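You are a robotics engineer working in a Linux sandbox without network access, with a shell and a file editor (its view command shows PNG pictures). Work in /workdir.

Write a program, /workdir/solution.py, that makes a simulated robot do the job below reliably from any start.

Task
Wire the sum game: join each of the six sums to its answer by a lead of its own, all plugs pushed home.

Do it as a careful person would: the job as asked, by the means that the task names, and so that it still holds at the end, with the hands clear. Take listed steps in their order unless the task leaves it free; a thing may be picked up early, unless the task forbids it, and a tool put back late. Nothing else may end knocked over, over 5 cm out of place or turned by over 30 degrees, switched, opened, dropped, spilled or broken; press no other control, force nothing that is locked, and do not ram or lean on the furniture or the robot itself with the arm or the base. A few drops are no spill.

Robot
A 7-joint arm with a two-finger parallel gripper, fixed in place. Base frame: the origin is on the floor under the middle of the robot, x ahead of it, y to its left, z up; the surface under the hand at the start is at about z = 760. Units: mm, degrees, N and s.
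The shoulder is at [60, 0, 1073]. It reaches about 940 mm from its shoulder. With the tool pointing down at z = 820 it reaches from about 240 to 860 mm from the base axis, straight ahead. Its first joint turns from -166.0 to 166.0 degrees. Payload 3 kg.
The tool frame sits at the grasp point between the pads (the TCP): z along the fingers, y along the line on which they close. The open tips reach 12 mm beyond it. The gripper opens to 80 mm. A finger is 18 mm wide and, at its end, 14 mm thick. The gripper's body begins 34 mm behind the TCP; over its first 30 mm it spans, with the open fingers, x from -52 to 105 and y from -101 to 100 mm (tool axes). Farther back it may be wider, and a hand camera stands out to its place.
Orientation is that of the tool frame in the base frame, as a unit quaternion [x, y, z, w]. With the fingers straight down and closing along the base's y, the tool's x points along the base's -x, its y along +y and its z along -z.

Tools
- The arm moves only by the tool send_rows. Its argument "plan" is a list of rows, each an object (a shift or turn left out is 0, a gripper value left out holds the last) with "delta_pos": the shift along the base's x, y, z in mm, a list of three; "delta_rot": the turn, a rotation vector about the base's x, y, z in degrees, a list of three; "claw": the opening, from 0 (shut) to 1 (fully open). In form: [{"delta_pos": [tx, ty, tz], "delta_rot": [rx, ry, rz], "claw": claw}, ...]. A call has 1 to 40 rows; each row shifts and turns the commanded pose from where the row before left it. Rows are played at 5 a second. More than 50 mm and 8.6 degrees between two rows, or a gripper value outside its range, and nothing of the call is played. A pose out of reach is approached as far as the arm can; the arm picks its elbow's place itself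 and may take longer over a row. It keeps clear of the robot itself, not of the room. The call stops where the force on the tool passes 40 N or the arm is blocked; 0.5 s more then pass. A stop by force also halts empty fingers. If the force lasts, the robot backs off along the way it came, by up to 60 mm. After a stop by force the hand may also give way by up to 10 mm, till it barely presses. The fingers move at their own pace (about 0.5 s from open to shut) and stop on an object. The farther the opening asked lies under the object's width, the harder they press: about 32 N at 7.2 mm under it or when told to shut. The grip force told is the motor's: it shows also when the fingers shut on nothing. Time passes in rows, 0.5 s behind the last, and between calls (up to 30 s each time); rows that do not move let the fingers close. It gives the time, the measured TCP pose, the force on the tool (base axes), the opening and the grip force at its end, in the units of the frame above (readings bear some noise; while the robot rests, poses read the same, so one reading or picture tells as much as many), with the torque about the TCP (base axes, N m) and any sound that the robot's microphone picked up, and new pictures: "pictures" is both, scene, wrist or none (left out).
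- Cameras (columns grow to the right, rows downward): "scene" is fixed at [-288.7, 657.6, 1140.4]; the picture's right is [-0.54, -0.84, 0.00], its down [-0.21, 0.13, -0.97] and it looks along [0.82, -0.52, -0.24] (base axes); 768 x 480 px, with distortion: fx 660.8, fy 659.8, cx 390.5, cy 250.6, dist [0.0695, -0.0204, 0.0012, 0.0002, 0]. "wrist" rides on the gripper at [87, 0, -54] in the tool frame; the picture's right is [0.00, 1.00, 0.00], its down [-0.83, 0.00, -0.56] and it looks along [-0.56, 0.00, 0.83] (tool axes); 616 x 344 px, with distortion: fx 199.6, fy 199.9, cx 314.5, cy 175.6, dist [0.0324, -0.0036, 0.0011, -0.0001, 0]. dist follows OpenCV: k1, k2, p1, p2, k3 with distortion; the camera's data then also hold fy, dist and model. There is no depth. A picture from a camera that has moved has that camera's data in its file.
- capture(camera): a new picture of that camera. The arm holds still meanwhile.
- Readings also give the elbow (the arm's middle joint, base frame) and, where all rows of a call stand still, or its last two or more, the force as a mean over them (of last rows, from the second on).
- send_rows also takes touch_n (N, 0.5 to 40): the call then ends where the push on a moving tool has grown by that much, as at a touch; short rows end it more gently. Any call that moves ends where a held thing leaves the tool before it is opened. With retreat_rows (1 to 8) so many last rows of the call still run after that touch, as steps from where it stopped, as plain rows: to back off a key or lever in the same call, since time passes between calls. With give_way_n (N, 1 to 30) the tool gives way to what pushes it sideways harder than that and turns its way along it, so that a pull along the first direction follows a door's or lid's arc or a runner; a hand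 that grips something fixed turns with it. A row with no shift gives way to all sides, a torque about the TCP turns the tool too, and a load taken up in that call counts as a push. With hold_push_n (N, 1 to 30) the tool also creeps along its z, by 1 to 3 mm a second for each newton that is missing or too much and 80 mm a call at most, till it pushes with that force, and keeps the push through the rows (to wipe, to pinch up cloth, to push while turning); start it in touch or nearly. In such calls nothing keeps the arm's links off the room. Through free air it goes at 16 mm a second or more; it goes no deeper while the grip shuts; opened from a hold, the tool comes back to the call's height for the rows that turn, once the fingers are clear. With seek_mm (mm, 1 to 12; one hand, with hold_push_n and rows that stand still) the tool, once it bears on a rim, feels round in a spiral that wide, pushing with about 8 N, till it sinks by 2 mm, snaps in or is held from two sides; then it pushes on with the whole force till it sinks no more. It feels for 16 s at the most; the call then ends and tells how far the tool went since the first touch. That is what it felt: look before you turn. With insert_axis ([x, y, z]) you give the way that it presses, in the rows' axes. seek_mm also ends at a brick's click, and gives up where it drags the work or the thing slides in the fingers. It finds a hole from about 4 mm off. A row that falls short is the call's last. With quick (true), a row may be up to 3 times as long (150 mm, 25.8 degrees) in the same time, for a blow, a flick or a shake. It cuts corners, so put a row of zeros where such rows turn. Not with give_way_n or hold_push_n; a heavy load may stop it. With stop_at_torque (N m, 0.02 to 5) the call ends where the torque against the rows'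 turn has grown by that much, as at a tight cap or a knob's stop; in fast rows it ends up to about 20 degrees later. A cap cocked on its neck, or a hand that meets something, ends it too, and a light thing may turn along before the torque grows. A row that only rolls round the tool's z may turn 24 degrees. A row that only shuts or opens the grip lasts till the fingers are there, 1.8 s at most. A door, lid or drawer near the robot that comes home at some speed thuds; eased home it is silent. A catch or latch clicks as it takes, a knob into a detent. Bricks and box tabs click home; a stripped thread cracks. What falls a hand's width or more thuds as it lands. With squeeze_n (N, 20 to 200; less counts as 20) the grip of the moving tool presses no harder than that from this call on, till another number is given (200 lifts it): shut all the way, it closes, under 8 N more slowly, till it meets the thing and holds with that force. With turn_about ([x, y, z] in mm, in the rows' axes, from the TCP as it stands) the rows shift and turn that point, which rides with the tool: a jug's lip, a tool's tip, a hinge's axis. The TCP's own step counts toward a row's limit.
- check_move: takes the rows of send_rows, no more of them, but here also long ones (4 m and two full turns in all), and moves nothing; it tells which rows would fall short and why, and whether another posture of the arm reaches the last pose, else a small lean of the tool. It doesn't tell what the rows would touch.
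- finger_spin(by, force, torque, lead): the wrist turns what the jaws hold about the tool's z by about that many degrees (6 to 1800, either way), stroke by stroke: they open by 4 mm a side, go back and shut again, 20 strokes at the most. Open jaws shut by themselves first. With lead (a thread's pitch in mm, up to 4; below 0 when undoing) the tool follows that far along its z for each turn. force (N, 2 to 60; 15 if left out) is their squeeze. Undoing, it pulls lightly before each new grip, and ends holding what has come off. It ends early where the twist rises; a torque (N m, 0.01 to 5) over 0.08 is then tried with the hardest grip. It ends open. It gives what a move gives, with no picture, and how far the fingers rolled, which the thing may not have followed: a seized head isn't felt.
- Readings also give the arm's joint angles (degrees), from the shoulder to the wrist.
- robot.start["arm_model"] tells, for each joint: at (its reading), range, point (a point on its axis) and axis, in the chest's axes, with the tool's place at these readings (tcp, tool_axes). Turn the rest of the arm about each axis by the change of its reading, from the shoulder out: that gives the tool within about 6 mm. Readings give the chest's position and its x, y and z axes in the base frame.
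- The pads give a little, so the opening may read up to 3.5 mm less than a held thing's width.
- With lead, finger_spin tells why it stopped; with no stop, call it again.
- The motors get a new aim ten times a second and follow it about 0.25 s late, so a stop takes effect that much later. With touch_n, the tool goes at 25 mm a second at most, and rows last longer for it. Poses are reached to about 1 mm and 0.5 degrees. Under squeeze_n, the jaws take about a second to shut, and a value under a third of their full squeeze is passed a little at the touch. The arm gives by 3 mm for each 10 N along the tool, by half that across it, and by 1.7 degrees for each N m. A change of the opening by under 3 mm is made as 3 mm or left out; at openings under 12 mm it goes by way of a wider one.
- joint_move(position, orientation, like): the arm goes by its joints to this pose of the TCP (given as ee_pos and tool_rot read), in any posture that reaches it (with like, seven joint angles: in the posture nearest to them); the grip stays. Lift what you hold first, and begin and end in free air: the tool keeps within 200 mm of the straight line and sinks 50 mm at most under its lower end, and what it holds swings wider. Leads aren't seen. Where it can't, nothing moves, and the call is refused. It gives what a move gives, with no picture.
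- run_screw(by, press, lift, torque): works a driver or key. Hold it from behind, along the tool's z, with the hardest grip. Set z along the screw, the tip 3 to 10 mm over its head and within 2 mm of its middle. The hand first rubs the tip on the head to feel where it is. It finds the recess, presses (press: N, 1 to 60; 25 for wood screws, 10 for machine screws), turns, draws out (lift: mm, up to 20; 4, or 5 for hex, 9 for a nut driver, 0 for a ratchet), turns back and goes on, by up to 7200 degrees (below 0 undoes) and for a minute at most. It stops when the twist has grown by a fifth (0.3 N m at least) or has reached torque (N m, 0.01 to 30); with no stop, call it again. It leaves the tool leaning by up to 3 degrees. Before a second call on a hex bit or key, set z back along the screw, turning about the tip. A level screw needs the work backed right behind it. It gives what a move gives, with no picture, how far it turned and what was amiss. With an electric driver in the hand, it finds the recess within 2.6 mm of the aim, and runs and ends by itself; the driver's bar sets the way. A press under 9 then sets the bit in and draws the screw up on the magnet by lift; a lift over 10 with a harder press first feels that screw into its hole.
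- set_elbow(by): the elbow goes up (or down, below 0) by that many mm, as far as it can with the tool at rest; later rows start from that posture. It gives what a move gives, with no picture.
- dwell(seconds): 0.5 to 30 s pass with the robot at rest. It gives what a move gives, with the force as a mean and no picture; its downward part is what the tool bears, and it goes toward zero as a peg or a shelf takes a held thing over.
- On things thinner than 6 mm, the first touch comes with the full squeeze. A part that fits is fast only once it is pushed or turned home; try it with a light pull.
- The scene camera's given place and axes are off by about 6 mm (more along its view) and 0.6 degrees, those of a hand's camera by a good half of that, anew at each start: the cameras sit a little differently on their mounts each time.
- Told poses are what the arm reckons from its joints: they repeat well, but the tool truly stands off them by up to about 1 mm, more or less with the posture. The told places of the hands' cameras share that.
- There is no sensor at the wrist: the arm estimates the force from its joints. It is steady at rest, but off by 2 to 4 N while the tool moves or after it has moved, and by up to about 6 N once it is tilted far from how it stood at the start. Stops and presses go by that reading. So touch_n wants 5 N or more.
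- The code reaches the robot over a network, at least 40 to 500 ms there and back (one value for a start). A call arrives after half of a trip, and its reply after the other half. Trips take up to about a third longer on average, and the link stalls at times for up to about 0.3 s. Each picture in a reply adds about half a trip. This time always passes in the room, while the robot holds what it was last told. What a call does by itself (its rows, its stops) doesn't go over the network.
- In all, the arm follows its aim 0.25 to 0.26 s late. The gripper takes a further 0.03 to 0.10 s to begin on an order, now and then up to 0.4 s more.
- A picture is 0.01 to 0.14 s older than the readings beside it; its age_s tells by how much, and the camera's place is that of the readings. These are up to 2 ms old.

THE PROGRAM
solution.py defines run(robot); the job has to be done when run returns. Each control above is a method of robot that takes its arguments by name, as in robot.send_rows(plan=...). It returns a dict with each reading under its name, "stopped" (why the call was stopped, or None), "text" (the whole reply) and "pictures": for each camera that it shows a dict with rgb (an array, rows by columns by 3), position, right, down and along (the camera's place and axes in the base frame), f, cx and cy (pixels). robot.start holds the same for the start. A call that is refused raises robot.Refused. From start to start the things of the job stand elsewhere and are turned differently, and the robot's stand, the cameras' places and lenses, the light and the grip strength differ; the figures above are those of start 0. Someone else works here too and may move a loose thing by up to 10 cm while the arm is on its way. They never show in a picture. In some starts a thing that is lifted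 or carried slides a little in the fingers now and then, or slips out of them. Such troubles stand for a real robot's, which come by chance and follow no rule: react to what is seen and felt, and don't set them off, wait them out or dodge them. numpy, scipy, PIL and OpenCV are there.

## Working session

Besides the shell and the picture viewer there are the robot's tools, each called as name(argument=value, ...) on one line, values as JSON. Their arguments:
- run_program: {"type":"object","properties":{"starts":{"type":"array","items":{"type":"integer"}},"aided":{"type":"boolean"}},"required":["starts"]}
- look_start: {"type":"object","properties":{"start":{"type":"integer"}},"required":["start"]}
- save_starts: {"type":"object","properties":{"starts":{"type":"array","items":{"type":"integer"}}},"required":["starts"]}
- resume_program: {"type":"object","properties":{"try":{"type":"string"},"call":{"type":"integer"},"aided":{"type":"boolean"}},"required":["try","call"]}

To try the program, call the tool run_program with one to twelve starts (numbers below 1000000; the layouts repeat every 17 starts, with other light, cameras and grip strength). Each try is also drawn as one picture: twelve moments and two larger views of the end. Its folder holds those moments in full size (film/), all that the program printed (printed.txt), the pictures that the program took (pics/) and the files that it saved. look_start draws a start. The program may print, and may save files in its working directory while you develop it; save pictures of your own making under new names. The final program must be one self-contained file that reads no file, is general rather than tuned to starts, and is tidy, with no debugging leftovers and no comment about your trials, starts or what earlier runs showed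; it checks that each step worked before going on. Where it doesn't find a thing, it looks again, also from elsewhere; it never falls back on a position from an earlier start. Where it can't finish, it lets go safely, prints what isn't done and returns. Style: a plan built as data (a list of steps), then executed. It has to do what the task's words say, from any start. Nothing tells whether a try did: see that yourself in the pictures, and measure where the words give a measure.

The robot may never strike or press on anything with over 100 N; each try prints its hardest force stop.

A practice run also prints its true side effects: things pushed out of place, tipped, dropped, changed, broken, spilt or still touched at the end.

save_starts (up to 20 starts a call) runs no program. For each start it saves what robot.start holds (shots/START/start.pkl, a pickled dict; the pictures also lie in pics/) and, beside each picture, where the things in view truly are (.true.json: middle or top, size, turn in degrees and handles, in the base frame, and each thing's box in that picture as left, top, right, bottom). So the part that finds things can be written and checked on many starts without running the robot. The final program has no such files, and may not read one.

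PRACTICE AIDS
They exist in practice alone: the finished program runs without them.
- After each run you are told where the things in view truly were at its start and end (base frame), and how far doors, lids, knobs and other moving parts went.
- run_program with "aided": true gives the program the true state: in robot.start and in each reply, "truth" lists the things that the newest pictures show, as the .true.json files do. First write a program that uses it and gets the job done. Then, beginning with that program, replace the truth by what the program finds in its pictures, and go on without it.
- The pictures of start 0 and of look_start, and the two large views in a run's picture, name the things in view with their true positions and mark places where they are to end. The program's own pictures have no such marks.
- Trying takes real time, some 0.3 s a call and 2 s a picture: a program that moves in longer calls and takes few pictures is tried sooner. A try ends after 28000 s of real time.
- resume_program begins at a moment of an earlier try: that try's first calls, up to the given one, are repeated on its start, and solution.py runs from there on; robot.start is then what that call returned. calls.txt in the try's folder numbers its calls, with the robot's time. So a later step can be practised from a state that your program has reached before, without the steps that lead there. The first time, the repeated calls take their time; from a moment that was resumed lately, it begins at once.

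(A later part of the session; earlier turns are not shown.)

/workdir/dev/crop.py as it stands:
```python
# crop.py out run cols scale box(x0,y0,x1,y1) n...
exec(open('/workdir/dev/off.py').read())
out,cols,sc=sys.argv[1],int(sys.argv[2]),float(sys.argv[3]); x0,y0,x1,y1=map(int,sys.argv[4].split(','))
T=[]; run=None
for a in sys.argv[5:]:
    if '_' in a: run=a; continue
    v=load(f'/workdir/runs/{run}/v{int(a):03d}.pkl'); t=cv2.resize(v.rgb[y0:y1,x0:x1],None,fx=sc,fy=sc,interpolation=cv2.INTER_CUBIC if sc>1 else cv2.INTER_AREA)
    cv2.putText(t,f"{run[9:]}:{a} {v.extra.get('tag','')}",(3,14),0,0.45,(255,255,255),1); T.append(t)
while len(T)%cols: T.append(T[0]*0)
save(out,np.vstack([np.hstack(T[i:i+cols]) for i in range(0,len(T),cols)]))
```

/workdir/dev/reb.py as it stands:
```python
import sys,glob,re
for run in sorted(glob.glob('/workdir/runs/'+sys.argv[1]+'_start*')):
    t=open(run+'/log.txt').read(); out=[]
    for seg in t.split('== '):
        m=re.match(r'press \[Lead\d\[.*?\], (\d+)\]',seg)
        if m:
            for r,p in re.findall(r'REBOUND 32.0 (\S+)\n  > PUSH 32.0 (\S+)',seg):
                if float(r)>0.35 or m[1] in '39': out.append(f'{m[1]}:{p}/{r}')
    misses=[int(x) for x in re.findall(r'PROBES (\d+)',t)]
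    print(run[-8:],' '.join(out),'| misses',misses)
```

```bash
cd /workdir; python3 dev/sum.py $(cd runs; ls -d 033_*) 2>&1 | cut -c1-260 | head -80; python3 dev/reb.py 033 | cut -c1-200
```

```text
--- 033_start107
 pick#370(-67,236,144 g15/0) DOWN pick#385(-169,259,142 g45/0) ins10#406 a0.0 m0 s-0.6 P0.7
 pick#449 !!no plug of lead is see pick#466 !!no plug of lead is see pick#483 !!no plug of lead is see pick#500 !!no plug of lead is see pick#517(-44,-209,96 g45/0) ins11#541 a0.0 m0 s-0.5 P0.7
 pick#583(-86,-326,-124 g45/0) ins4#604 a5.5 m5x a-0.5 m5 s-4.8 P2.3
 pick#691(-15,-6,-13^ g45/-16) !!plug is not where it w pick#699(34,-197,89 g45/-8) ins3#723 a0.0 m0 s0.3 P1.0
 INSPECT#832 F10 pick#841 !!no plug of lead is see pick#856 !!no plug of lead is see pick#871 !!no plug of lead is see pick#886 !!no plug of lead is see INSPECT#901 F10 pick#910 !!no plug of lead is see pick#925 !!no plug of lead is see pick#940 !!no plug of l
   
--- 033_start202
 pick#31(-125,-206,89 g45/0) ins12#55 a0.0 m0 s-6.0 P0.1 HOOK
 pick#103(-100,-305,-148 g45/0) ins1#124 a0.0 m0 s-5.8 P-0.1 HOOK
 pick#713(-46,2,163^ g15/180) !!plug is not where it w pick#721(29,-202,94 g45/-8) ins3#757 a0.0 m0 s1.4 P0.2
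 pick#801(-53,-278,-126 g45/8) ins9#822 a0.0 m0 s-5.4 P0.1 HOOK HOOK
 INSPECT#872 MOVED65.00 F12 !!!! All sums are joined
   
--- 033_start206
 pick#31(-126,-206,90 g45/0) ins12#55 a0.0 m0 s-5.7 P1.4 HOOK
 pick#160(-126,206,-91 g45/0) ins6#184 a0.0 m0 s-1.6 P0.7 HOOK HOOK HOOK
 pick#234(-97,294,142 g40/0) ins2#255 a0.0 m0 s-5.9 P1.0 HOOK
 pick#302(-50,206,-90 g45/0) MOVED24.57 ins0#332 a0.0 m0 s-1.0 P0.4 HOOK HOOK
 pick#514(-169,292,126 g45/0) ins5#535 a0.0 m0 s-1.0 P0.2 HOOK HOOK HOOK
 pick#582(-44,-207,95 g45/0) ins11#606 a0.0 m0 s-1.4 P1.3 HOOK
 pick#650(-83,-329,-133 g45/0) ins4#671 a0.0 m0 s-1.7 P0.3 HOOK
 pick#716(7,-203,91 g45/-8) ins3#740 a0.0 m0 s-5.3 P1.5 HOOK
 INSPECT#864 F12 !!!! All sums are joined
   
--- 033_start209
 pick#301(-51,205,-90 g45/24) MOVED27.31 ins0#331 a0.0 m0 s0.9 P0.6
 pick#440(-9,210,-85 g15/12) DOWN pick#455(-166,238,156 g45/0) ins7#479 a0.0 m0 s-1.2 P0.1
 pick#655(-80,-319,-124 g45/0) ins4#676 a2.2 m5x a0.0 m7 s-5.9 P0.3
 pick#772(-15,-7,-22^ g35/0) !!plug is not where it w pick#780(33,-196,91 g45/-8) ins3#804 a0.0 m0 s-0.9 P0.4
 INSPECT#910 F12 !!!! All sums are joined
   
--- 033_start211
 pick#295(-52,205,-90 g45/0) MOVED26.15 ins0#325 a0.0 m0 s-1.6 P1.6
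 pick#692(32,-200,94 g45/-8) MOVED15.57 ins3#722 a0.0 m0 s-0.1 P1.5
 pick#767(-78,-270,-114 g40/0) ins9#791 a0.0 m0 s-1.8 P1.4 COMB P1.0
 INSPECT#847 F12 !!!! All sums are joined
   
--- 033_start212
 pick#303(-51,205,-91 g45/8) MOVED26.76 ins0#333 a0.0 m0 s-0.6 P0.9
 pick#712(5,-202,90 g45/-8) ins3#736 a0.0 m0 s-5.0 P-0.0 HOOK
 pick#783(-86,-271,-117 g45/-8) ins9#804 a14.8 !!plug does not stand st DOWN
 pick#832(-141,-216,-173 g40/0) ins9#853 a0.0 m0 s-1.7 P0.4 HOOK
 INSPECT#900 MOVED15.94 F12 !!!! All sums are joined
   
--- 033_start213
 pick#233(-90,293,127 g40/0) ins2#254 a0.1 m5x a0.3 m6 s0.1 P1.7
 pick#345(-50,206,-90 g45/0) MOVED24.63 ins0#375 a0.0 m0 s-0.9 P0.9
 pick#677(-79,-322,-124 g45/0) ins4#698 a0.0 m1 s-5.2 P1.9 HOOK
 INSPECT#884 F12 !!!! All sums are joined
   
--- 033_start214
 pick#295(-50,205,-90 g45/24) MOVED24.95 ins0#325 a0.0 m0 s1.9 P-0.1
 pick#435(-7,210,-85 g15/12) DOWN pick#450(-164,239,163 g45/0) ins7#474 a0.0 m0 s-4.7 P0.3
 pick#648(-84,-328,-126 g45/0) ins4#669 a5.2 m5x a0.0 m5 s-1.8 P0.9
 pick#819(-55,-282,-111 g45/-8) ins9#840 a0.0 m0 s0.0 P0.4 COMB P0.2
 INSPECT#896 F12 !!!! All sums are joined
   
--- 033_start215
 pick#690(-30,4,155^ g15/180) !!plug is not where it w pick#701(6,-204,90 g45/-8) ins3#737 a0.0 m2 s-2.3 P1.9 HOOK
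 INSPECT#858 F12 !!!! All sums are joined
   
--- 033_start216
 pick#101(-94,-314,-136 g45/-8) ins1#122 a0.0 m5x a0.9 m7 s-0.5 P2.2
 pick#343(-50,206,-91 g45/0) MOVED28.19 ins0#373 a0.0 m0 s-1.8 P-0.1
 pick#550(-160,291,124 g45/0) ins5#571 a-1.8 m5x a0.0 m5 s-0.1 P1.5
 pick#725(-83,-329,-125 g45/0) ins4#746 a-0.4 m0 s-2.0 P1.0 HOOK
 pick#789(30,-200,94 g45/-8) MOVED18.04 ins3#819 a0.0 m0 s2.2 P2.3
 INSPECT#926 F12 !!!! All sums are joined
   
--- 033_start217
 pick#31(-125,-206,89 g45/0) ins12#55 a0.0 m0 s-1.3 P1.0 HOOK
 pick#164(-126,205,-90 g45/0) ins6#188 a0.0 m0 s-1.9 P0.8 HOOK
 pick#300(-50,205,-91 g45/8) MOVED26.59 ins0#330 a0.0 m0 s-0.3 P1.0 HOOK
 pick#712(32,-201,94 g45/-8) MOVED23.25 ins3#742 a0.0 m0 s-3.5 P0.8
 pick#785(-84,-268,-116 g40/0) ins9#806 a0.0 m0 s-5.8 P0.8 HOOK HOOK HOOK HOOK HOOK !!a cord hangs on hand
 INSPECT#863 F12 !!box is not to be seen INSPECT#881 F12 !!box is not to be seen INSPECT#899 F12 !!box is not to be seen !!last look at plugs.
   
--- 033_start218
 pick#225(-97,299,125 g40/0) ins2#246 a0.0 m0 s-1.0 P0.1 HOOK
start107 3:1.0/0.0 9:0.6/0.1 | misses [0, 1, 0, 0, 0, 0, 0, 5, 5, 0, 0]
start202 3:0.2/0.0 9:0.1/0.1 | misses [0, 0, 0, 0, 0, 0, 0, 0, 0, 0, 0, 0]
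start206 3:1.5/0.0 9:0.5/-0.1 | misses [0, 0, 0, 0, 0, 0, 0, 0, 0, 0, 0, 2]
start209 3:0.4/0.0 9:0.1/0.5 | misses [0, 0, 0, 0, 0, 0, 0, 0, 0, 5, 7, 0, 0]
start211 3:1.5/0.0 9:1.4/1.3 9:1.0/0.1 | misses [0, 0, 0, 0, 0, 0, 0, 0, 0, 0, 0, 0]
start212 3:-0.0/0.1 9:0.4/0.0 | misses [0, 0, 0, 0, 0, 0, 0, 0, 0, 0, 0, 0]
start213 3:1.0/0.0 9:2.6/0.1 | misses [0, 0, 0, 5, 6, 0, 0, 0, 0, 0, 1, 0, 0]
start214 3:1.1/0.0 9:0.4/1.6 9:0.2/0.1 | misses [0, 0, 0, 0, 0, 0, 0, 0, 0, 5, 5, 0, 0]
start215 3:1.9/0.1 9:2.0/0.0 | misses [0, 1, 0, 0, 0, 0, 0, 0, 0, 0, 2, 0]
start216 3:2.3/0.0 9:0.4/0.2 | misses [0, 5, 7, 0, 0, 0, 0, 0, 5, 5, 3, 0, 0, 0]
start217 3:0.8/0.0 9:0.8/0.1 | misses [0, 0, 0, 0, 0, 0, 0, 0, 0, 0, 0, 0]
start218 3:0.1/0.1 9:0.1/0.0 | misses [0, 0, 0, 0, 0, 0, 0, 0, 0, 0, 0, 0]
```

```bash
cd /workdir; n=$(grep -n '!!' runs/033_start107/log.txt | head -1 | cut -d: -f1); sed -n "$((n-75)),$((n+3))p" runs/033_start107/log.txt | cut -c1-190
```

```text
   #404 t660 n4 dz40.0 p[605.6, 411.4, 880.1] F[-0.7, 0.6, -0.2] w10.5 q[28, 37, 10, 95, -8, 49, -43]   
   #406 pic v045
  > fit_held Held([-2.6 -0.  30.4] a0.0 s0.96)
== lay_out [Lead5[-0.4  0.6], 10] #406
== insert [Lead5[-0.4  0.6], 10] #406
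   #407 t663 n8 dz34.3 p[590.9, 210.3, 914.4] F[0.0, 1.3, -0.1] w10.5 q[13, 16, 9, 122, -4, 42, -60]   
   #409 pic v046
  > fit_held Held([-2.6  0.2 31.1] a0.0 s0.97)
  > follow_box 0.68
   #410 t666 n4 dz-57.9 p[591.2, 207.1, 856.6] F[-0.1, 0.9, -0.9] w10.5 q[13, 23, 8, 123, -5, 35, -60]   
   #411 t667 n1 dz-0.0 p[591.0, 207.1, 856.7] F[-0.5, 0.9, -0.8] w10.5 q[13, 23, 8, 123, -5, 35, -60]   
   #412 t668 n2 dz-3.0 p[590.4, 206.5, 853.9] F[-0.7, 1.4, -1.2] w10.5 q[13, 23, 8, 123, -5, 34, -60]   
   #413 t669 n1 dz-1.0 p[590.5, 206.7, 852.7] F[-0.1, 0.4, -1.1] w10.5 q[13, 23, 8, 123, -5, 34, -60]   
   #414 t670 n1 dz-1.0 p[590.6, 206.6, 851.7] F[0.3, 0.2, -1.2] w10.5 q[13, 23, 8, 123, -5, 34, -60]   
   #415 t670 n1 dz-1.0 p[590.8, 206.4, 850.5] F[0.4, 0.3, -0.5] w10.5 q[13, 23, 8, 123, -5, 34, -59]   
   #416 t671 n1 dz-1.0 p[590.5, 206.8, 849.8] F[0.8, 0.7, 1.0] w10.5 q[13, 23, 8, 123, -6, 34, -59]   
   #417 t672 n1 dz-1.0 p[590.5, 206.8, 849.8] F[0.2, 0.3, 2.9] w10.5 q[13, 24, 8, 123, -6, 34, -59]   
   #418 t673 n1 dz-1.0 p[590.5, 206.8, 849.8] F[-0.5, 0.0, 5.1] w10.5 q[13, 24, 8, 123, -6, 34, -59]   
   #420 pic v047
   #421 t675 n1 dz4.2 p[590.4, 206.8, 851.7] F[0.4, 1.1, -0.3] w10.5 q[13, 23, 8, 123, -5, 34, -59]   
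  > gauged Held([-3.9 -0.2 31.4] a0.0 s0.00) [[-3.0, -0.2, 30.4], [-3.6, 0.2, 31.1]]
   #422 t684 n40 dz-0.6 p[604.9, 221.6, 850.6] F[0.5, 1.2, -1.0] w10.5 q[15, 26, 7, 119, -5, 36, -59]   
   #423 t690 n24 dz5.6 p[603.2, 204.6, 856.2] F[0.0, 1.3, -1.1] w10.5 q[14, 24, 7, 121, -5, 36, -61]   
   #424 t690 n1 dz-4.7 p[604.2, 205.3, 852.3] F[-0.6, 0.7, -0.3] w10.5 q[14, 25, 7, 120, -5, 35, -60]   
   #425 t691 n1 dz-0.3 p[604.2, 205.3, 852.4] F[-0.6, 0.8, -0.3] w10.5 q[14, 25, 7, 120, -5, 35, -60]   
   #426 t692 n1 dz-0.3 p[603.3, 206.1, 851.2] F[-0.5, 0.5, -0.5] w10.5 q[14, 25, 7, 121, -5, 35, -60]   
   #427 t693 n3 dz-4.5 p[603.5, 205.9, 847.4] F[0.2, 0.6, 0.8] w10.5 q[14, 25, 7, 121, -5, 34, -60]   
  > PROBES 0 [] hit [-0.8 -0.3]
   #428 t694 n1 dz-0.6 p[603.4, 205.7, 847.2] F[1.2, 2.7, 1.1] w10.5 q[14, 25, 7, 121, -5, 34, -60]   
   #429 t695 n2 dz-3.5 p[603.3, 205.5, 845.8] F[0.4, 2.4, 4.7] w10.5 q[14, 25, 7, 121, -5, 34, -60]   
   #430 t696 n2 dz-3.5 p[602.9, 205.3, 842.5] F[3.2, 2.9, 5.3] w10.5 q[14, 26, 7, 121, -5, 33, -60]   
   #431 t697 n2 dz-3.2 p[603.1, 205.4, 841.3] F[-1.3, 1.6, 8.9] w10.5 q[14, 26, 7, 121, -5, 34, -60]   
   #432 t698 n1 dz-1.8 p[602.9, 205.4, 840.8] F[0.8, 1.3, 12.0] w10.5 q[14, 26, 7, 121, -5, 33, -60]   
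   #433 t699 n3 dz6.4 p[603.2, 205.5, 840.8] F[-0.1, 1.0, 2.3] w10.5 q[14, 26, 7, 121, -5, 34, -60]   
  > REBOUND 12.0 0.0
  > PUSH 12.0 -0.6
  > seat True
   #434 t700 n2 dz0.0 p[602.9, 205.3, 840.8] F[-0.4, 0.6, -0.4] w14.5 q[14, 26, 7, 121, -5, 34, -60]   
== press [Lead5[-0.4  0.6], 10] #434
   #435 t701 n2 dz7.4 p[602.7, 205.2, 848.1] F[-0.1, 1.0, -0.4] w14.5 q[14, 25, 7, 121, -5, 34, -60]   
   #436 t703 n2 dz0.0 p[602.5, 205.3, 848.1] F[-0.7, 1.1, -0.5] w6.6 q[14, 25, 7, 121, -5, 35, -60] sq20  
  > CLASP True 1 6.7 6.6
   #437 t704 n2 dz-3.5 p[603.0, 205.2, 848.1] F[-1.7, 1.9, 7.0] w6.6 q[13, 25, 7, 121, -5, 34, -61]   
   #438 t705 n2 dz-3.5 p[603.5, 205.7, 848.0] F[-1.9, 0.2, 12.8] w6.6 q[13, 25, 7, 121, -5, 34, -60]   
   #439 t706 n2 dz-3.5 p[603.8, 205.4, 847.0] F[-0.5, 1.9, 17.2] w6.6 q[13, 25, 7, 121, -5, 34, -61]   
   #440 t707 n2 dz-3.5 p[603.0, 204.8, 842.2] F[0.6, 0.1, 14.2] w7.0 q[13, 26, 7, 121, -5, 33, -60]   
   #441 t708 n2 dz-3.5 p[603.1, 204.7, 842.2] F[-2.7, -1.7, 22.2] w7.0 q[13, 26, 7, 121, -5, 33, -60]   
   #442 t709 n2 dz-3.5 p[603.3, 204.6, 842.1] F[-4.2, -1.3, 29.8] w7.0 q[13, 26, 7, 121, -5, 33, -60]   
   #443 t711 n7 dz14.9 p[603.5, 204.8, 842.2] F[0.6, -1.1, 2.1] w7.0 q[13, 26, 7, 121, -5, 34, -60]   
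  > REBOUND 32.0 0.1
  > PUSH 32.0 0.7
   #444 t712 n2 dz0.0 p[602.9, 205.5, 841.3] F[-1.1, 1.0, -0.5] w15.0 q[14, 26, 7, 120, -6, 34, -60]   
  > bear_down True
== back_off [Lead5[-0.4  0.6], 10] #444
   #445 t713 n3 dz12.3 p[603.9, 208.8, 853.2] F[0.3, 0.3, -1.0] w15.0 q[14, 25, 7, 120, -5, 36, -60]   
   #446 t714 n2 dz8.6 p[603.8, 209.7, 861.9] F[-0.1, 0.8, 0.2] w40.0 q[14, 24, 7, 120, -5, 37, -60]   
   #447 t716 n4 dz18.2 p[604.6, 208.9, 880.5] F[0.0, 0.5, -0.3] w59.8 q[13, 22, 8, 120, -5, 39, -60]   
   #448 t717 n4 dz18.9 p[604.4, 208.9, 899.2] F[-0.2, 0.2, -0.5] w79.9 q[13, 20, 8, 120, -4, 41, -60]   
   #449 t722 n20 dz95.1 p[604.5, 209.7, 995.3] F[-1.6, 0.4, 0.0] w79.9 q[12, 11, 9, 116, -2, 53, -62] to4  
== pick [Lead3[-0.7 -0.5]] #449
   #450 t725 n15 dz-36.2 p[633.9, 455.9, 958.9] F[0.1, 0.0, -0.3] w79.9 q[35, 43, 5, 70, -1, 72, 24]   
   #452 pic v048
  > loose_plugs [Plug([ 27.1 212.4] z-29.5 h-84 s0.78), Plug([ 10.6 216.2] z-29.5 h-70 s0.69)]
   #453 t731 n13 dz-15.4 p[619.6, 463.6, 943.0] F[1.1, 0.2, -0.6] w79.9 q[31, 43, 4, 75, 24, 69, 69]   
   #455 pic v049
  > loose_plugs [Plug([ 27.  211.2] z-29.5 h-85 s0.78), Plug([ 10.8 215.1] z-29.5 h-70 s0.76)]
   #456 t736 n9 dz35.6 p[687.6, 247.6, 979.2] F[-0.2, 2.0, 0.3] w79.9 q[17, 46, 4, 61, 6, 97, 19]   
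   #458 pic v050
  > loose_plugs []
   #459 t741 n10 dz-35.8 p[634.1, -11.1, 943.2] F[0.1, 1.3, 0.1] w79.9 q[4, 27, -7, 98, 8, 80, 8]   
   #461 pic v051
  > loose_plugs []
   #462 t746 n12 dz-0.0 p[521.9, 290.2, 943.5] F[0.9, 0.6, 0.0] w79.9 q[24, 23, 10, 105, -6, 78, -3]   
   #464 pic v052
  > loose_plugs []
!! the first plug for 14-8=6: no plug of the lead is seen where it can be taken
== recover [Lead3[-0.7 -0.5], 7] #464
   #465 t749 n2 dz0.0 p[521.9, 290.1, 943.4] F[0.8, 0.6, -0.3] w79.9 q[24, 23, 10, 105, -6, 78, -3]   
   #466 t750 n1 dz1.0 p[521.9, 290.1, 943.4] F[0.8, 0.6, -0.2] w79.9 q[24, 23, 10, 105, -6, 78, -3]   
```

```bash
cd /workdir; cat src/e_bench.py
```

```text
# ---------------------------------------------------------------- choosing grips and places

PICK_OPENING = 24.0
REAR_GRIP = 17.5
STANDING = Plug(np.array([-2.6, 0.0, 31.0]), np.array([0.0, 0.0, 1.0]))


def block(*ranges):
    """A grid of points that fills a block."""
    sides = [np.linspace(low, high, int(np.ceil((high - low) / 8.0)) + 1) for low, high in ranges]
    return np.stack(np.meshgrid(*sides), -1).reshape(-1, 3)


HAND = np.vstack([
    block((-PAD_HALF, PAD_HALF), (PICK_OPENING / 2, PICK_OPENING / 2 + 14), (-12, FINGERTIP)),
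    block((-PAD_HALF, PAD_HALF), (-PICK_OPENING / 2 - 14, -PICK_OPENING / 2), (-12, FINGERTIP)),
    block((-17, 17), (-101, 101), (-36, -36)),
    block((-32, 32), (-101, 101), (-64, -64)),
    block((-52, -20), (-32, 32), (-53, -45)),
    block((70, 105), (-22, 22), (-44, -36)),
    [level(angle) * 50 + (0, 0, z) for angle in range(90, 271, 9) for z in range(-88, -137, -8)],
])


def pad_exit(tilt):
    """Where the axis of a lying plug leaves the pads, in the tool frame, with the fingertips on the mat."""
    return np.array([BODY_RADIUS / np.sin(np.radians(tilt)) - PAD_HALF, 0.0, FINGERTIP])


@dataclass
class Grip:
    """A way to take a lying plug. One with a steep tilt takes its rear, so that it can be stood up."""
    tilt: float
    turn: float

    @property
    def by_rear(self):
        return self.tilt > 30.0

    @property
    def pivot(self):
        """About where the plug turns between the pads, in the tool frame."""
        return pad_exit(self.tilt) - (2.2, 0.0, 4.0)

    def pose(self, plug):
        heading, tilt = plug.heading + self.turn, np.radians(self.tilt)
        axes = tool_axes(heading, self.tilt)
        if self.by_rear:
            return Pose(plug.at(REAR_GRIP) - axes @ pad_exit(self.tilt), heading, self.tilt)
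        depth = FINGERTIP + (PAD_HALF * np.sin(tilt) - BODY_RADIUS) / np.cos(tilt)
        return Pose(plug.at(BODY / 2) - depth * axes[:, 2], heading, self.tilt)


GRIPS = sorted((Grip(tilt, turn) for tilt in (45, 40, 35) for turn in (0, -8, 8, -16, 16, -24, 24)),
               key=lambda grip: 0.5 * abs(grip.turn) - grip.tilt)
GRIPS += [Grip(tilt, flip + turn) for turn in (0, -12, 12, -24, 24) for tilt in (15, 0) for flip in (0, 180)]


@dataclass
class Lead:
    """A lead: its colour, where a loose plug of it was last, the sockets that it is in, and where it was put down."""
    tint: np.ndarray
    place: np.ndarray
    sockets: list = field(default_factory=list)
    spots: list = field(default_factory=list)


@dataclass
class Bench:
    """What is known of the work place.

    `lying` are the loose plugs, `missed` the poses in which the fingers shut on nothing, and `strewn` the points of
    the mat that plugs and cords cover.
    """
    box: Frame
    top: np.ndarray
    mat: Frame
    white: np.ndarray
    leads: list = field(default_factory=list)
    lying: list = field(default_factory=list)
    missed: list = field(default_factory=list)
    strewn: np.ndarray = field(default_factory=lambda: np.empty((0, 3)))

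    @property
    def filled(self):
        return [socket for lead in self.leads for socket in lead.sockets]

    def socket(self, index):
        return self.box.world(SOCKETS[index])

    def side_of(self, point):
        return 1 if self.box.local(point)[1] > 0 else -1

    def on_box(self, points, margin=0.0):
        return np.all(abs(self.box.local(points)) < BOX_HALF + margin, -1)

    def on_mat(self, points, margin=0.0):
        return np.all(abs(self.mat.local(points)) < MAT_HALF + margin, -1)

    def ground(self, points, taken):
        """The height that the hand has to keep above. Other things stand close behind and beside the mat."""
        x, y = self.mat.local(points).T
        beyond = np.maximum(x - MAT_HALF[0], abs(y) - MAT_HALF[1])
        height = self.mat.origin[2] + np.select([beyond > 140, beyond > 70, beyond > 36], [190, 70, 47], -2.0)
        height[self.on_box(points, 4.0)] = self.box.origin[2] + (3.0 if not self.on_box(taken.front) else -2.0)
        for index in self.filled:
            near = np.linalg.norm((points - self.socket(index))[:, :2], axis=1) < BODY_RADIUS + 7
            height[near] = self.box.origin[2] + BODY + RELIEF + 3
        for plug in self.lying:
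            if plug.distance(taken.at(BODY / 2)) > BODY_RADIUS:
                near = plug.distance(points) < BODY_RADIUS + 3
                height[near] = np.maximum(height[near], plug.front[2] + BODY_RADIUS + 1)
        return height

    def allows(self, grip, plug):
        pose = grip.pose(plug)
        if not pose.feasible or any(np.linalg.norm(pose.position - other.position) < 4.0 for other in self.missed):
            return False
        points = pose.position + HAND @ pose.axes.T
        return bool(np.all(points[:, 2] > self.ground(points, plug)))

    def best_grip(self, plug):
        return next((grip for grip in GRIPS if self.allows(grip, plug)), None)

    def free_spot(self, side, socket, grip, used):
        """A new place where a grip can lay a plug so that it is easy to take, within the cord's reach of a socket."""
        def merit(plug):
            astray = [Plug(plug.front + level(self.box.heading + way) * 12, level(plug.heading + turn))
                      for way, turn in ((0, 12), (90, -12), (180, 12), (270, -12), (90, 12), (270, 12))]
            ease = np.mean([any(self.allows(grip, other) for grip in GRIPS[:10]) for other in astray])
            room = min([np.min(other.distance(plug.at(np.array([0.0, BODY])))) for other in self.lying] + [70.0])
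            room += np.min(plug.distance(self.strewn), initial=30.0)
            span = np.linalg.norm((plug.at(BODY + RELIEF + 30) - self.socket(socket))[:2])
            bend = abs(wrap(plug.heading - heading_of(plug.front - self.socket(socket))))
            again = sum(np.linalg.norm(plug.at(BODY) - other.at(BODY)) < 25 for other in used)
            return (1.5 * ease + room / 70 - max(span - CORD_REACH, 0) / 15 - bend / 150 - again
                    - self.mat.local(plug.front)[0] / 300)

        spots = [Plug(self.mat.world((x, side * y), BODY_RADIUS), level(self.mat.heading + side * heading))
                 for x in (-85, -60, -35, 0, 40) for y in (250, 275, 300, 330) for heading in (90, 115, 135, 155)]
        return max([plug for plug in spots if self.allows(grip, plug)] or spots, key=merit)

    def wall(self, side):
        """A free place on an end wall of the box, at the height of its top, and the heading towards it."""
        def room(x):
            way = self.box.world([(x, side * (BOX_HALF[1] + out)) for out in (0, 15)])
            return min([np.min(plug.distance(way)) for plug in self.lying] + [20.0])

        place = (max((-40, -25, -55, -10, 5, 20), key=room), side * BOX_HALF[1])
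        return self.box.world(place), self.box.heading - side * 90

    def approach(self, socket, heading):
        """A heading for the camera at a socket, near to a given one, with a free line of sight."""
        def hindrance(turn):
            sight = self.socket(socket) + np.outer((15, 30, 45, 60), level(heading + turn))
            gaps = [np.linalg.norm(sight - self.socket(other), axis=1).min()
                    for other in self.filled if other != socket]
            reachable = Pose(self.socket(socket) + UP * 50, heading + turn).feasible
            return abs(turn) / 15 - min(gaps + [20.0]) - 100 * reachable

        return heading + min((0, -25, 25, -50, 50, -75, 75), key=hindrance)

    def beside(self, socket, heading):
        """A place on the top next to a socket, to its left or right as the camera looks, away from other plugs."""
        places = [self.socket(socket) + level(heading + turn) * 13 for turn in (90, -90)]
        return max(places, key=lambda place: min([np.linalg.norm(place - self.socket(other)) for other in self.filled]
                                                 + [40.0 + abs(self.box.local(place)[0]) / 10]))

    def landing(self, socket, heading):
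        """Where to bring a plug down without dragging a cord across its socket or treading on one.

        Cords arch inside the row of answers, so those are reached from outside; they hang on both sides of the sums.
        """
        return self.beside(socket, heading) if socket in ANSWERS else self.socket(socket)
```

```bash
cd /workdir; python3 dev/crop.py a 3 1.0 0,0,616,344 033_start107 35 36 39 40 48 49; grep -n "pic v03[3-9]\|pic v04[0-3]\|== pick\|== stand\|== put\|follow_box" runs/033_start107/log.txt | sed -n 14,50p
```

```text
298:== stand_up [Lead4[ 1.1 -0. ], 2] #248
302:  > follow_box 0.81
315:  > follow_box 0.33
326:   #273 pic v033
367:== pick [Lead5[-0.4  0.6]] #302
369:   #305 pic v034
373:   #308 pic v035
381:== stand_up [Lead5[-0.4  0.6], 0] #313
383:   #316 pic v036
385:  > follow_box 0.88
391:   #323 pic v037
398:   #329 pic v038
400:  > follow_box 0.52
410:   #340 pic v039
452:== pick [Lead5[-0.4  0.6]] #370
454:   #373 pic v040
458:   #376 pic v041
466:== put_down [Lead5[-0.4  0.6], 10] #381
472:== pick [Lead5[-0.4  0.6]] #385
474:   #388 pic v042
478:   #391 pic v043
486:== stand_up [Lead5[-0.4  0.6], 10] #396
490:  > follow_box 1.00
503:  > follow_box 0.68
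554:== pick [Lead3[-0.7 -0.5]] #449
574:== pick [Lead3[-0.7 -0.5]] #466
594:== pick [Lead3[-0.7 -0.5]] #483
614:== pick [Lead3[-0.7 -0.5]] #500
634:== pick [Lead1[0.3 0.6]] #517
648:== stand_up [Lead1[0.3 0.6], 11] #528
652:  > follow_box 0.68
667:  > follow_box 0.69
717:== pick [Lead1[0.3 0.6]] #583
731:== stand_up [Lead1[0.3 0.6], 4] #594
735:  > follow_box 0.53
748:  > follow_box 0.28
792:  > follow_box 0.54
```

View /workdir/v/a.png

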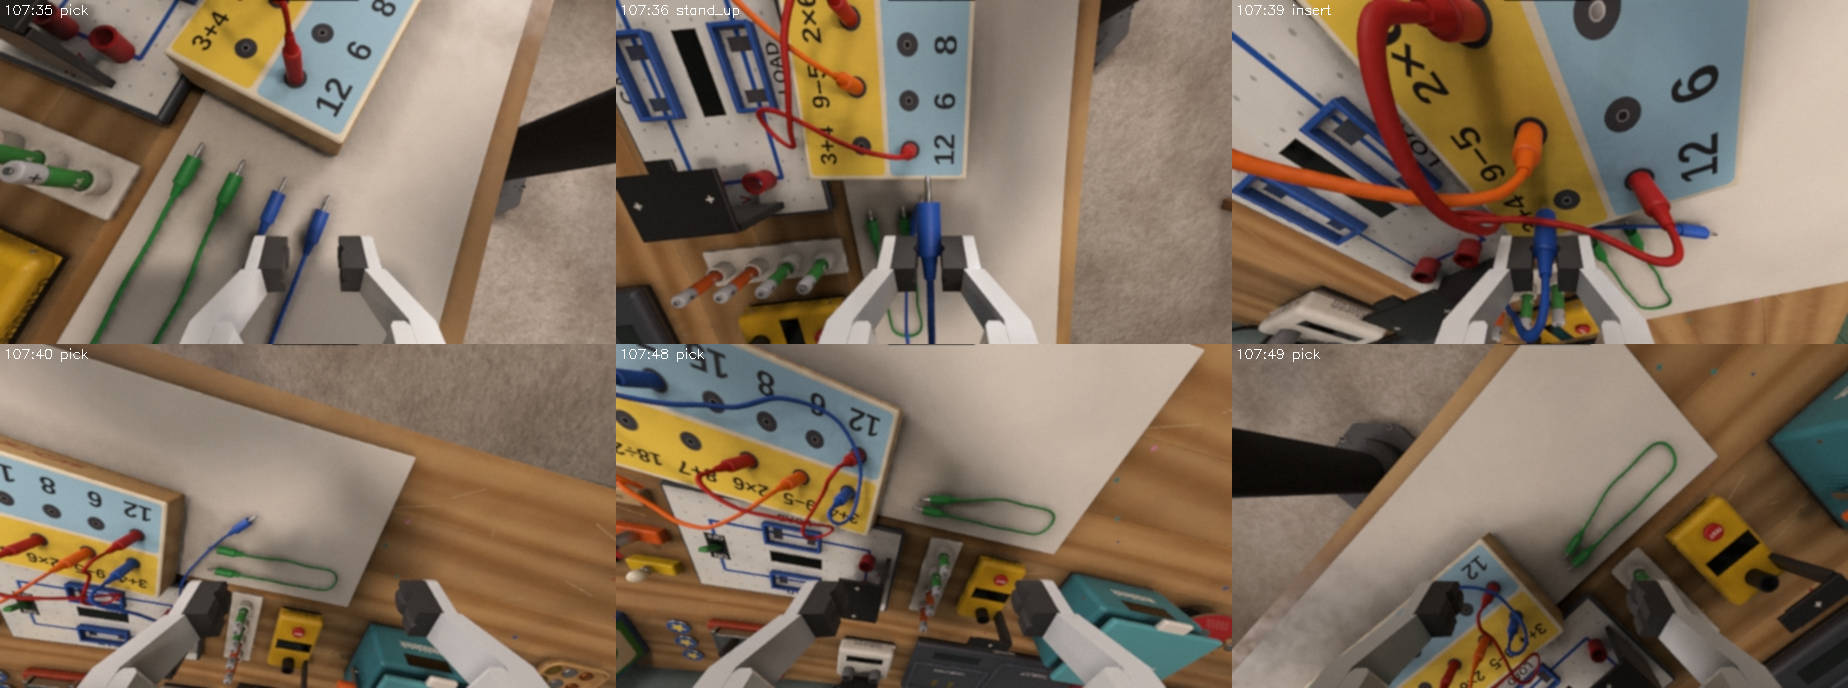

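```bash
cd /workdir; cat dev/seg.sh; echo; awk '/#288 /,/#326 /' runs/033_start214/log.txt | cut -c1-170; python3 dev/sum.py $(cd runs; ls -d 030_*) | grep -c MOVED
```

```text
#!/bin/sh
# seg.sh run from to : log between two call numbers
awk -v a=$2 -v b=$3 '/^   #/{n=substr($1,2)+0} n>=a && n<=b' /workdir/runs/$1/log.txt | sed 's/stopped in row \([0-9]*\): the force on the tool changed.*/TOUCH\1/; s/stopped in row \([0-9]*\): the held.*/LEFT\1/; s/, /,/g; s/  */ /g; s/ q\[[^]]*\]//; s/ t[0-9][0-9]* / /; s/ in tool//' | cut -c1-${4:-100}

   #288 t461 n2 dz-3.5 p[637.2, 271.9, 842.6] F[-2.7, -2.1, 30.2] w6.8 q[7, 35, 19, 108, -17, 39, -54]   
   #289 t463 n7 dz15.2 p[637.4, 271.9, 842.6] F[-0.4, 0.0, 3.8] w6.8 q[7, 35, 19, 107, -16, 40, -55]   
  > REBOUND 32.0 0.0
  > PUSH 32.0 0.8
   #290 t464 n2 dz0.0 p[637.5, 271.9, 841.6] F[-0.1, 0.4, 2.1] w14.6 q[7, 35, 19, 107, -16, 41, -54]   
  > bear_down True
== back_off [Lead4[ 1.1 -0.1], 2] #290
   #291 t465 n3 dz12.2 p[637.5, 274.6, 854.4] F[-0.6, 0.5, 0.0] w14.6 q[7, 34, 19, 107, -16, 42, -55]   
   #292 t466 n2 dz8.2 p[637.5, 275.2, 861.9] F[-0.9, 0.8, -0.1] w39.7 q[7, 33, 20, 107, -16, 43, -55]   
   #293 t468 n4 dz18.4 p[637.8, 274.3, 880.6] F[-1.9, 1.2, -1.1] w59.5 q[6, 31, 20, 107, -15, 45, -56]   
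   #294 t469 n4 dz19.1 p[635.6, 275.8, 898.5] F[-2.4, 1.2, -2.4] w79.7 q[6, 29, 21, 106, -14, 47, -56]   
   #295 t474 n20 dz95.6 p[636.9, 274.6, 995.9] F[0.1, -0.3, -0.4] w80.0 q[5, 21, 23, 103, -10, 58, -59] to4  
== pick [Lead5[-0.4  0.7]] #295
   #296 t478 n16 dz-38.0 p[588.6, 463.2, 957.4] F[-0.5, 0.2, 0.7] w80.0 q[30, 45, 15, 68, -4, 82, 28]   
   #298 pic v034
  > loose_plugs [Plug([-50.5 205.2] z-29.5 h-90 s0.83), Plug([-12.7 206. ] z-29.5 h-91 s0.78)]
  > find [Plug([-50.5 205.2] z-29.5 h-90 s0.83), Grip(tilt=45, turn=24)]
   #299 t488 n23 dz-113.0 p[561.0, 480.5, 844.2] F[-0.8, -0.1, 2.1] w24.2 q[47, 59, 12, 63, -47, 89, -44]   
   #301 pic v035
  > loose_plugs [Plug([-50.2 205.4] z-29.5 h-90 s0.87), Plug([-12.2 205.6] z-29.5 h-90 s0.87)]
   #302 t491 n5 dz-52.0 p[561.2, 479.7, 791.9] F[0.3, 0.6, 0.5] w24.2 q[47, 64, 11, 62, -48, 86, -43]   
   #303 t492 n1 dz-1.9 p[561.8, 480.4, 789.9] F[-0.2, 0.5, -0.2] w24.2 q[47, 65, 11, 61, -48, 86, -43]   
   #304 t494 n6 dz-8.8 p[562.1, 480.6, 783.5] F[-0.3, 1.4, 5.5] w23.9 q[47, 66, 11, 60, -48, 86, -42] to7  
   #305 t495 n2 dz0.0 p[561.7, 481.1, 783.5] F[-0.3, 0.9, 6.6] w10.8 q[48, 66, 11, 60, -48, 86, -42] sq20  
   #306 t497 n5 dz50.0 p[561.5, 480.1, 830.8] F[0.3, 1.2, 1.1] w10.8 q[47, 60, 11, 64, -47, 88, -44]   
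  > pick True
== stand_up [Lead5[-0.4  0.7], 0] #306
   #307 t499 n9 dz83.8 p[575.0, 413.4, 914.6] F[-0.1, -0.1, 0.6] w10.8 q[27, 39, 20, 86, -28, 74, -34]   
   #309 pic v036
  > fit_held Held([14.5  0.8 26. ] a45.1 s0.95)
   #310 t505 n18 dz42.1 p[646.7, 251.3, 956.8] F[0.1, 1.4, -0.9] w10.8 q[14, 30, 9, 91, 1, 73, 22]   
   #312 pic v037
  > follow_box 24.95
   #313 t511 n16 dz-42.0 p[602.2, 412.7, 914.4] F[0.5, 0.4, 0.0] w10.8 q[28, 43, 18, 78, -26, 78, -32]   
   #315 pic v038
  > fit_held Held([14.8  0.3 26.4] a45.1 s0.93)
  > follow_box 0.27
   #316 t515 n6 dz-54.3 p[605.8, 436.7, 860.1] F[-0.2, 0.3, 0.5] w10.8 q[20, 43, 22, 90, -20, 51, -35]   
   #317 t516 n6 dz-44.9 p[605.4, 432.6, 814.8] F[0.4, -1.1, 0.0] w10.8 q[21, 47, 21, 90, -21, 46, -35]   
   #318 t523 n28 dz29.3 p[602.2, 403.3, 845.1] F[-0.1, 1.6, -0.3] w10.8 q[18, 41, 22, 97, -20, 46, -37] sq20  
   #319 t524 n3 dz0.0 p[602.2, 409.6, 844.7] F[-0.5, 0.2, -0.5] w10.5 q[18, 42, 22, 96, -20, 47, -36] sq200  
   #320 t525 n4 dz40.0 p[602.4, 409.4, 885.1] F[-0.1, -0.5, -1.0] w10.5 q[17, 38, 23, 96, -18, 50, -37]   
   #322 pic v039
  > fit_held Held([-2.6  0.5 33. ] a-0.0 s0.95)
== lay_out [Lead5[-0.4  0.7], 0] #322
   #323 t530 n16 dz234.5 p[486.2, 557.7, 1119.4] F[0.5, -0.4, 0.1] w10.5 q[32, 31, 30, 72, -15, 81, -25]   
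   #325 t537 n21 dz-204.1 p[608.3, 426.2, 914.5] F[0.7, 1.9, 0.2] w10.5 q[17, 38, 25, 91, -19, 55, -37]   
== insert [Lead5[-0.4  0.7], 0] #325
   #326 t538 n6 dz-0.1 p[661.7, 366.8, 915.6] F[-0.7, 1.0, -0.4] w10.5 q[16, 38, 20, 88, -15, 56, -20]   
1
```

```bash
cd /workdir; awk '/#804 /,/#866 /' runs/033_start217/log.txt | cut -c1-150
```

```text
   #804 t1376 n4 dz40.0 p[505.3, 414.2, 881.8] F[-1.2, -1.5, -3.1] w10.6 q[45, 25, -2, 115, 1, 40, 87]   
   #806 pic v084
  > fit_held Held([-2.6  0.2 32.2] a-0.0 s0.95)
== lay_out [Lead0[0. 0.], 9] #806
== insert [Lead0[0. 0.], 9] #806
   #807 t1379 n7 dz33.3 p[395.4, 533.1, 915.3] F[-1.3, 0.2, -1.8] w10.6 q[56, 24, 2, 109, -1, 46, 104]   
   #809 pic v085
  > fit_held Held([-2.6  0.7 32.6] a-0.0 s0.91)
  > follow_box 0.67
   #810 t1382 n4 dz-56.6 p[394.2, 534.8, 858.8] F[-1.6, -0.5, -1.3] w10.6 q[56, 30, 2, 110, -2, 40, 104]   
   #811 t1383 n1 dz-0.1 p[394.0, 534.7, 859.0] F[-1.7, -0.1, -1.4] w10.6 q[56, 30, 2, 110, -2, 40, 104]   
   #812 t1384 n2 dz-3.0 p[393.9, 534.8, 855.6] F[-2.1, 0.1, -2.2] w10.6 q[56, 30, 2, 110, -2, 40, 104]   
   #813 t1385 n1 dz-1.0 p[393.9, 534.8, 854.9] F[-3.0, -0.1, -2.5] w10.6 q[56, 31, 2, 110, -2, 40, 104]   
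   #814 t1386 n1 dz-1.0 p[394.1, 534.5, 853.9] F[-3.6, 0.0, -1.8] w10.6 q[56, 31, 2, 110, -2, 40, 104]   
   #815 t1387 n1 dz-1.0 p[393.9, 534.7, 852.9] F[-2.9, 0.2, -1.2] w10.6 q[56, 31, 2, 110, -2, 40, 104]   
   #816 t1388 n1 dz-1.0 p[393.8, 534.8, 852.3] F[-2.4, 0.3, -0.9] w10.6 q[56, 31, 2, 110, -2, 39, 104]   
   #817 t1389 n1 dz-1.0 p[393.9, 534.8, 850.9] F[-2.3, -1.0, -2.0] w10.6 q[56, 31, 2, 109, -2, 39, 104]   
   #818 t1390 n1 dz-1.0 p[393.9, 534.8, 850.5] F[-2.8, -1.0, -0.4] w10.6 q[56, 31, 2, 109, -2, 39, 104]   
   #819 t1390 n1 dz-1.0 p[394.0, 534.8, 850.5] F[-3.3, -2.0, 2.7] w10.6 q[56, 31, 2, 109, -2, 39, 104]   
   #821 pic v086
   #822 t1393 n1 dz3.7 p[394.0, 534.9, 852.2] F[-2.5, 1.0, -3.1] w10.6 q[56, 31, 2, 110, -2, 40, 104]   
  > gauged Held([-1.8  0.2 31.4] a0.0 s0.00) [[-2.7, 0.1, 32.2], [-2.8, 0.3, 32.6]]
   #823 t1402 n40 dz-0.5 p[414.8, 530.7, 851.1] F[-2.0, 0.7, -3.3] w10.6 q[55, 32, 2, 108, -1, 40, 102]   
   #824 t1407 n24 dz5.6 p[403.5, 542.8, 857.7] F[-3.6, 0.5, -2.7] w10.6 q[56, 32, 2, 106, -2, 41, 104]   
   #825 t1408 n1 dz-5.1 p[403.4, 543.0, 852.2] F[-2.9, 0.2, -3.0] w10.6 q[56, 33, 2, 106, -2, 41, 104]   
   #826 t1409 n1 dz0.1 p[403.4, 543.0, 852.2] F[-2.9, 0.3, -3.0] w10.6 q[56, 33, 2, 106, -2, 41, 104]   
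   #827 t1410 n1 dz0.1 p[404.3, 541.8, 852.2] F[-3.2, 0.3, -1.3] w10.6 q[56, 32, 2, 107, -2, 41, 104]   
   #828 t1411 n3 dz-4.5 p[404.3, 541.9, 848.1] F[-2.8, 0.7, -1.3] w10.6 q[56, 33, 2, 106, -2, 40, 104]   
  > PROBES 0 [] hit [-1.2 -0. ]
   #829 t1412 n1 dz-0.7 p[404.0, 542.4, 847.7] F[-0.8, -1.4, 0.0] w10.6 q[56, 33, 2, 106, -2, 40, 104]   
   #830 t1413 n2 dz-3.5 p[404.0, 542.1, 845.6] F[-0.4, -0.9, 2.7] w10.6 q[56, 33, 2, 107, -2, 40, 104]   
   #831 t1414 n2 dz-3.5 p[403.8, 542.1, 842.7] F[-1.3, -0.3, 2.7] w10.6 q[56, 34, 2, 107, -2, 40, 104]   
   #832 t1415 n2 dz-3.5 p[403.7, 542.6, 841.7] F[-3.1, -1.5, 7.7] w10.6 q[56, 34, 2, 106, -2, 40, 104]   
   #833 t1416 n1 dz-1.8 p[403.7, 542.5, 841.2] F[-3.3, -0.3, 8.8] w10.6 q[56, 34, 2, 107, -2, 39, 104]   
   #834 t1417 n1 dz-1.3 p[403.5, 542.8, 838.5] F[-2.5, 1.8, 6.7] w10.6 q[56, 34, 2, 107, -2, 39, 104]   
   #835 t1418 n2 dz-2.2 p[403.5, 543.0, 836.3] F[-2.2, -2.2, 8.4] w10.6 q[56, 34, 2, 106, -2, 39, 104]   
   #836 t1419 n1 dz-1.5 p[403.4, 542.9, 836.3] F[-2.5, -0.7, 11.0] w10.6 q[56, 34, 2, 106, -2, 39, 104]   
   #837 t1420 n3 dz6.5 p[403.5, 543.0, 836.3] F[-2.2, 1.3, -0.9] w10.6 q[56, 34, 2, 106, -2, 39, 104]   
  > REBOUND 12.0 0.0
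  > PUSH 12.0 -5.8
  > seat True
   #838 t1421 n2 dz0.0 p[403.5, 543.0, 836.6] F[-2.8, 1.3, -1.4] w14.7 q[56, 34, 2, 106, -2, 39, 104]   
== press [Lead0[0. 0.], 9] #838
   #839 t1422 n2 dz7.6 p[403.2, 543.1, 843.4] F[-1.1, 0.7, -2.6] w14.7 q[56, 34, 2, 106, -2, 40, 104]   
   #840 t1424 n2 dz0.0 p[403.1, 543.1, 843.5] F[-0.8, 0.4, -2.6] w6.7 q[56, 34, 2, 106, -2, 40, 104] sq20  
  > CLASP True 1 1.4 6.7
   #841 t1425 n2 dz-3.5 p[403.1, 543.0, 843.5] F[-1.4, 0.8, 2.4] w6.7 q[56, 34, 2, 107, -2, 40, 104]   
   #842 t1426 n2 dz-3.5 p[403.2, 543.2, 843.4] F[-3.0, -1.3, 9.8] w6.7 q[56, 34, 2, 106, -2, 40, 104]   
   #843 t1427 n2 dz-3.5 p[403.2, 543.2, 843.4] F[-2.9, -0.8, 14.4] w6.7 q[56, 34, 2, 106, -2, 40, 104]   
   #844 t1428 n2 dz-3.5 p[403.1, 543.1, 843.4] F[-2.1, -0.3, 20.7] w6.7 q[56, 34, 2, 107, -2, 39, 104]   
   #845 t1429 n2 dz-3.5 p[403.2, 543.1, 842.9] F[-3.6, -2.8, 27.9] w6.7 q[56, 34, 2, 107, -2, 39, 104]   
   #846 t1431 n7 dz16.5 p[403.5, 543.2, 843.0] F[-3.3, 0.7, -1.8] w6.7 q[56, 34, 2, 106, -1, 40, 104]   
  > REBOUND 32.0 0.1
  > PUSH 32.0 0.8
   #847 t1432 n2 dz0.0 p[403.7, 542.8, 843.0] F[-1.1, 0.8, -2.5] w14.7 q[56, 34, 2, 106, -1, 40, 103]   
  > bear_down True
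== back_off [Lead0[0. 0.], 9] #847
   #848 t1434 n3 dz12.2 p[405.7, 541.8, 854.2] F[-2.4, 0.6, -2.0] w14.7 q[56, 32, 2, 106, -1, 41, 103]   
   #849 t1435 n2 dz8.4 p[405.6, 541.4, 863.7] F[-3.3, -1.5, -3.1] w39.7 q[56, 32, 2, 106, -1, 42, 103]   
   #850 t1436 n3 dz17.7 p[405.6, 541.3, 881.0] F[-1.5, 0.7, -1.9] w59.8 q[56, 30, 2, 106, -1, 44, 103]   
   #851 t1438 n4 dz19.0 p[405.3, 542.1, 900.0] F[-3.3, 1.2, -1.5] w79.7 q[56, 28, 2, 106, -1, 46, 103]   
   #852 t1440 n20 dz95.0 p[405.7, 542.3, 925.6] F[-3.0, 0.6, -2.4] w79.7 q[56, 26, 2, 105, -1, 49, 103] to4 stopped in row 7: the force on the tool ch
   #853 t1443 n13 dz-25.5 p[365.7, 502.5, 900.0] F[-2.1, 0.9, -2.6] w79.7 q[56, 20, 2, 119, -1, 41, 105]   
   #854 t1445 n20 dz95.0 p[365.5, 502.7, 933.2] F[-3.4, 0.2, -3.7] w80.0 q[56, 17, 2, 118, -1, 46, 105] to4 stopped in row 9: the force on the tool ch
   #855 t1450 n19 dz-33.1 p[445.2, 580.7, 900.9] F[-1.7, 1.6, -3.2] w79.7 q[55, 37, 2, 91, -1, 53, 102]   
   #856 t1452 n19 dz94.6 p[444.8, 581.1, 937.1] F[-3.0, 1.2, -4.5] w79.7 q[55, 34, 2, 90, -1, 56, 103] to4 stopped in row 10: the force on the tool ch
   #857 t1457 n21 dz-37.0 p[348.8, 484.6, 901.0] F[-0.6, 0.7, -2.2] w79.7 q[56, 17, 3, 124, -1, 40, 105]   
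   #858 t1459 n19 dz94.5 p[348.9, 485.2, 921.0] F[-2.4, 0.9, -4.1] w80.0 q[56, 14, 3, 124, -1, 42, 105] to4 stopped in row 6: the force on the tool ch
   #859 t1464 n22 dz-20.9 p[462.9, 598.1, 900.2] F[-2.9, 0.0, -1.3] w79.7 q[54, 41, 2, 84, -1, 55, 102]   
   #860 t1466 n19 dz94.9 p[462.9, 598.0, 920.1] F[-1.0, 0.0, -1.7] w79.7 q[54, 40, 2, 83, -1, 57, 102] to4 stopped in row 6: the force on the tool cha
   #861 t1468 n3 dz-5.0 p[404.7, 541.9, 914.6] F[-2.3, 0.3, -4.3] w79.7 q[55, 26, 2, 106, -2, 47, 104]   
!! the second plug for 8+7=15: a cord hangs on the hand
== recover [Lead0[0. 0.], 9] #861
   #862 t1468 n2 dz0.0 p[405.0, 542.2, 914.6] F[-2.2, 0.1, -4.7] w79.7 q[55, 27, 2, 106, -2, 48, 104]   
   #863 t1470 n3 dz30.5 p[404.9, 541.9, 942.5] F[-4.0, 0.2, -10.9] w79.7 q[55, 24, 2, 105, -2, 50, 104]   
== inspect [] #863
   #864 t1474 n16 dz18.3 p[506.1, 465.8, 959.2] F[0.6, -1.1, -18.0] w80.0 q[34, 24, 14, 104, -6, 53, 5]   
   #866 pic v087
```

```bash
cd /workdir; python3 dev/crop.py a 3 1.0 0,0,616,344 033_start214 32 33 34 033_start217 85 86 87 033_start202 $(grep -o "pic v[0-9]*" runs/033_start202/log.txt | tail -7 | head -3 | cut -c6-); grep -n "pic v\|==" runs/033_start202/log.txt | tail -14
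```

```text
1006:== stand_up [Lead1[ 0. -0.], 9] #812
1008:   #815 pic v085
1016:   #822 pic v086
1018:== lay_out [Lead1[ 0. -0.], 9] #822
1019:== insert [Lead1[ 0. -0.], 9] #822
1021:   #825 pic v087
1032:   #835 pic v088
1056:== press [Lead1[ 0. -0.], 9] #853
1071:== back_off [Lead1[ 0. -0.], 9] #863
1081:== inspect [] #872
1083:   #875 pic v089
1085:   #878 pic v090
1087:   #881 pic v091
1089:   #884 pic v092
```

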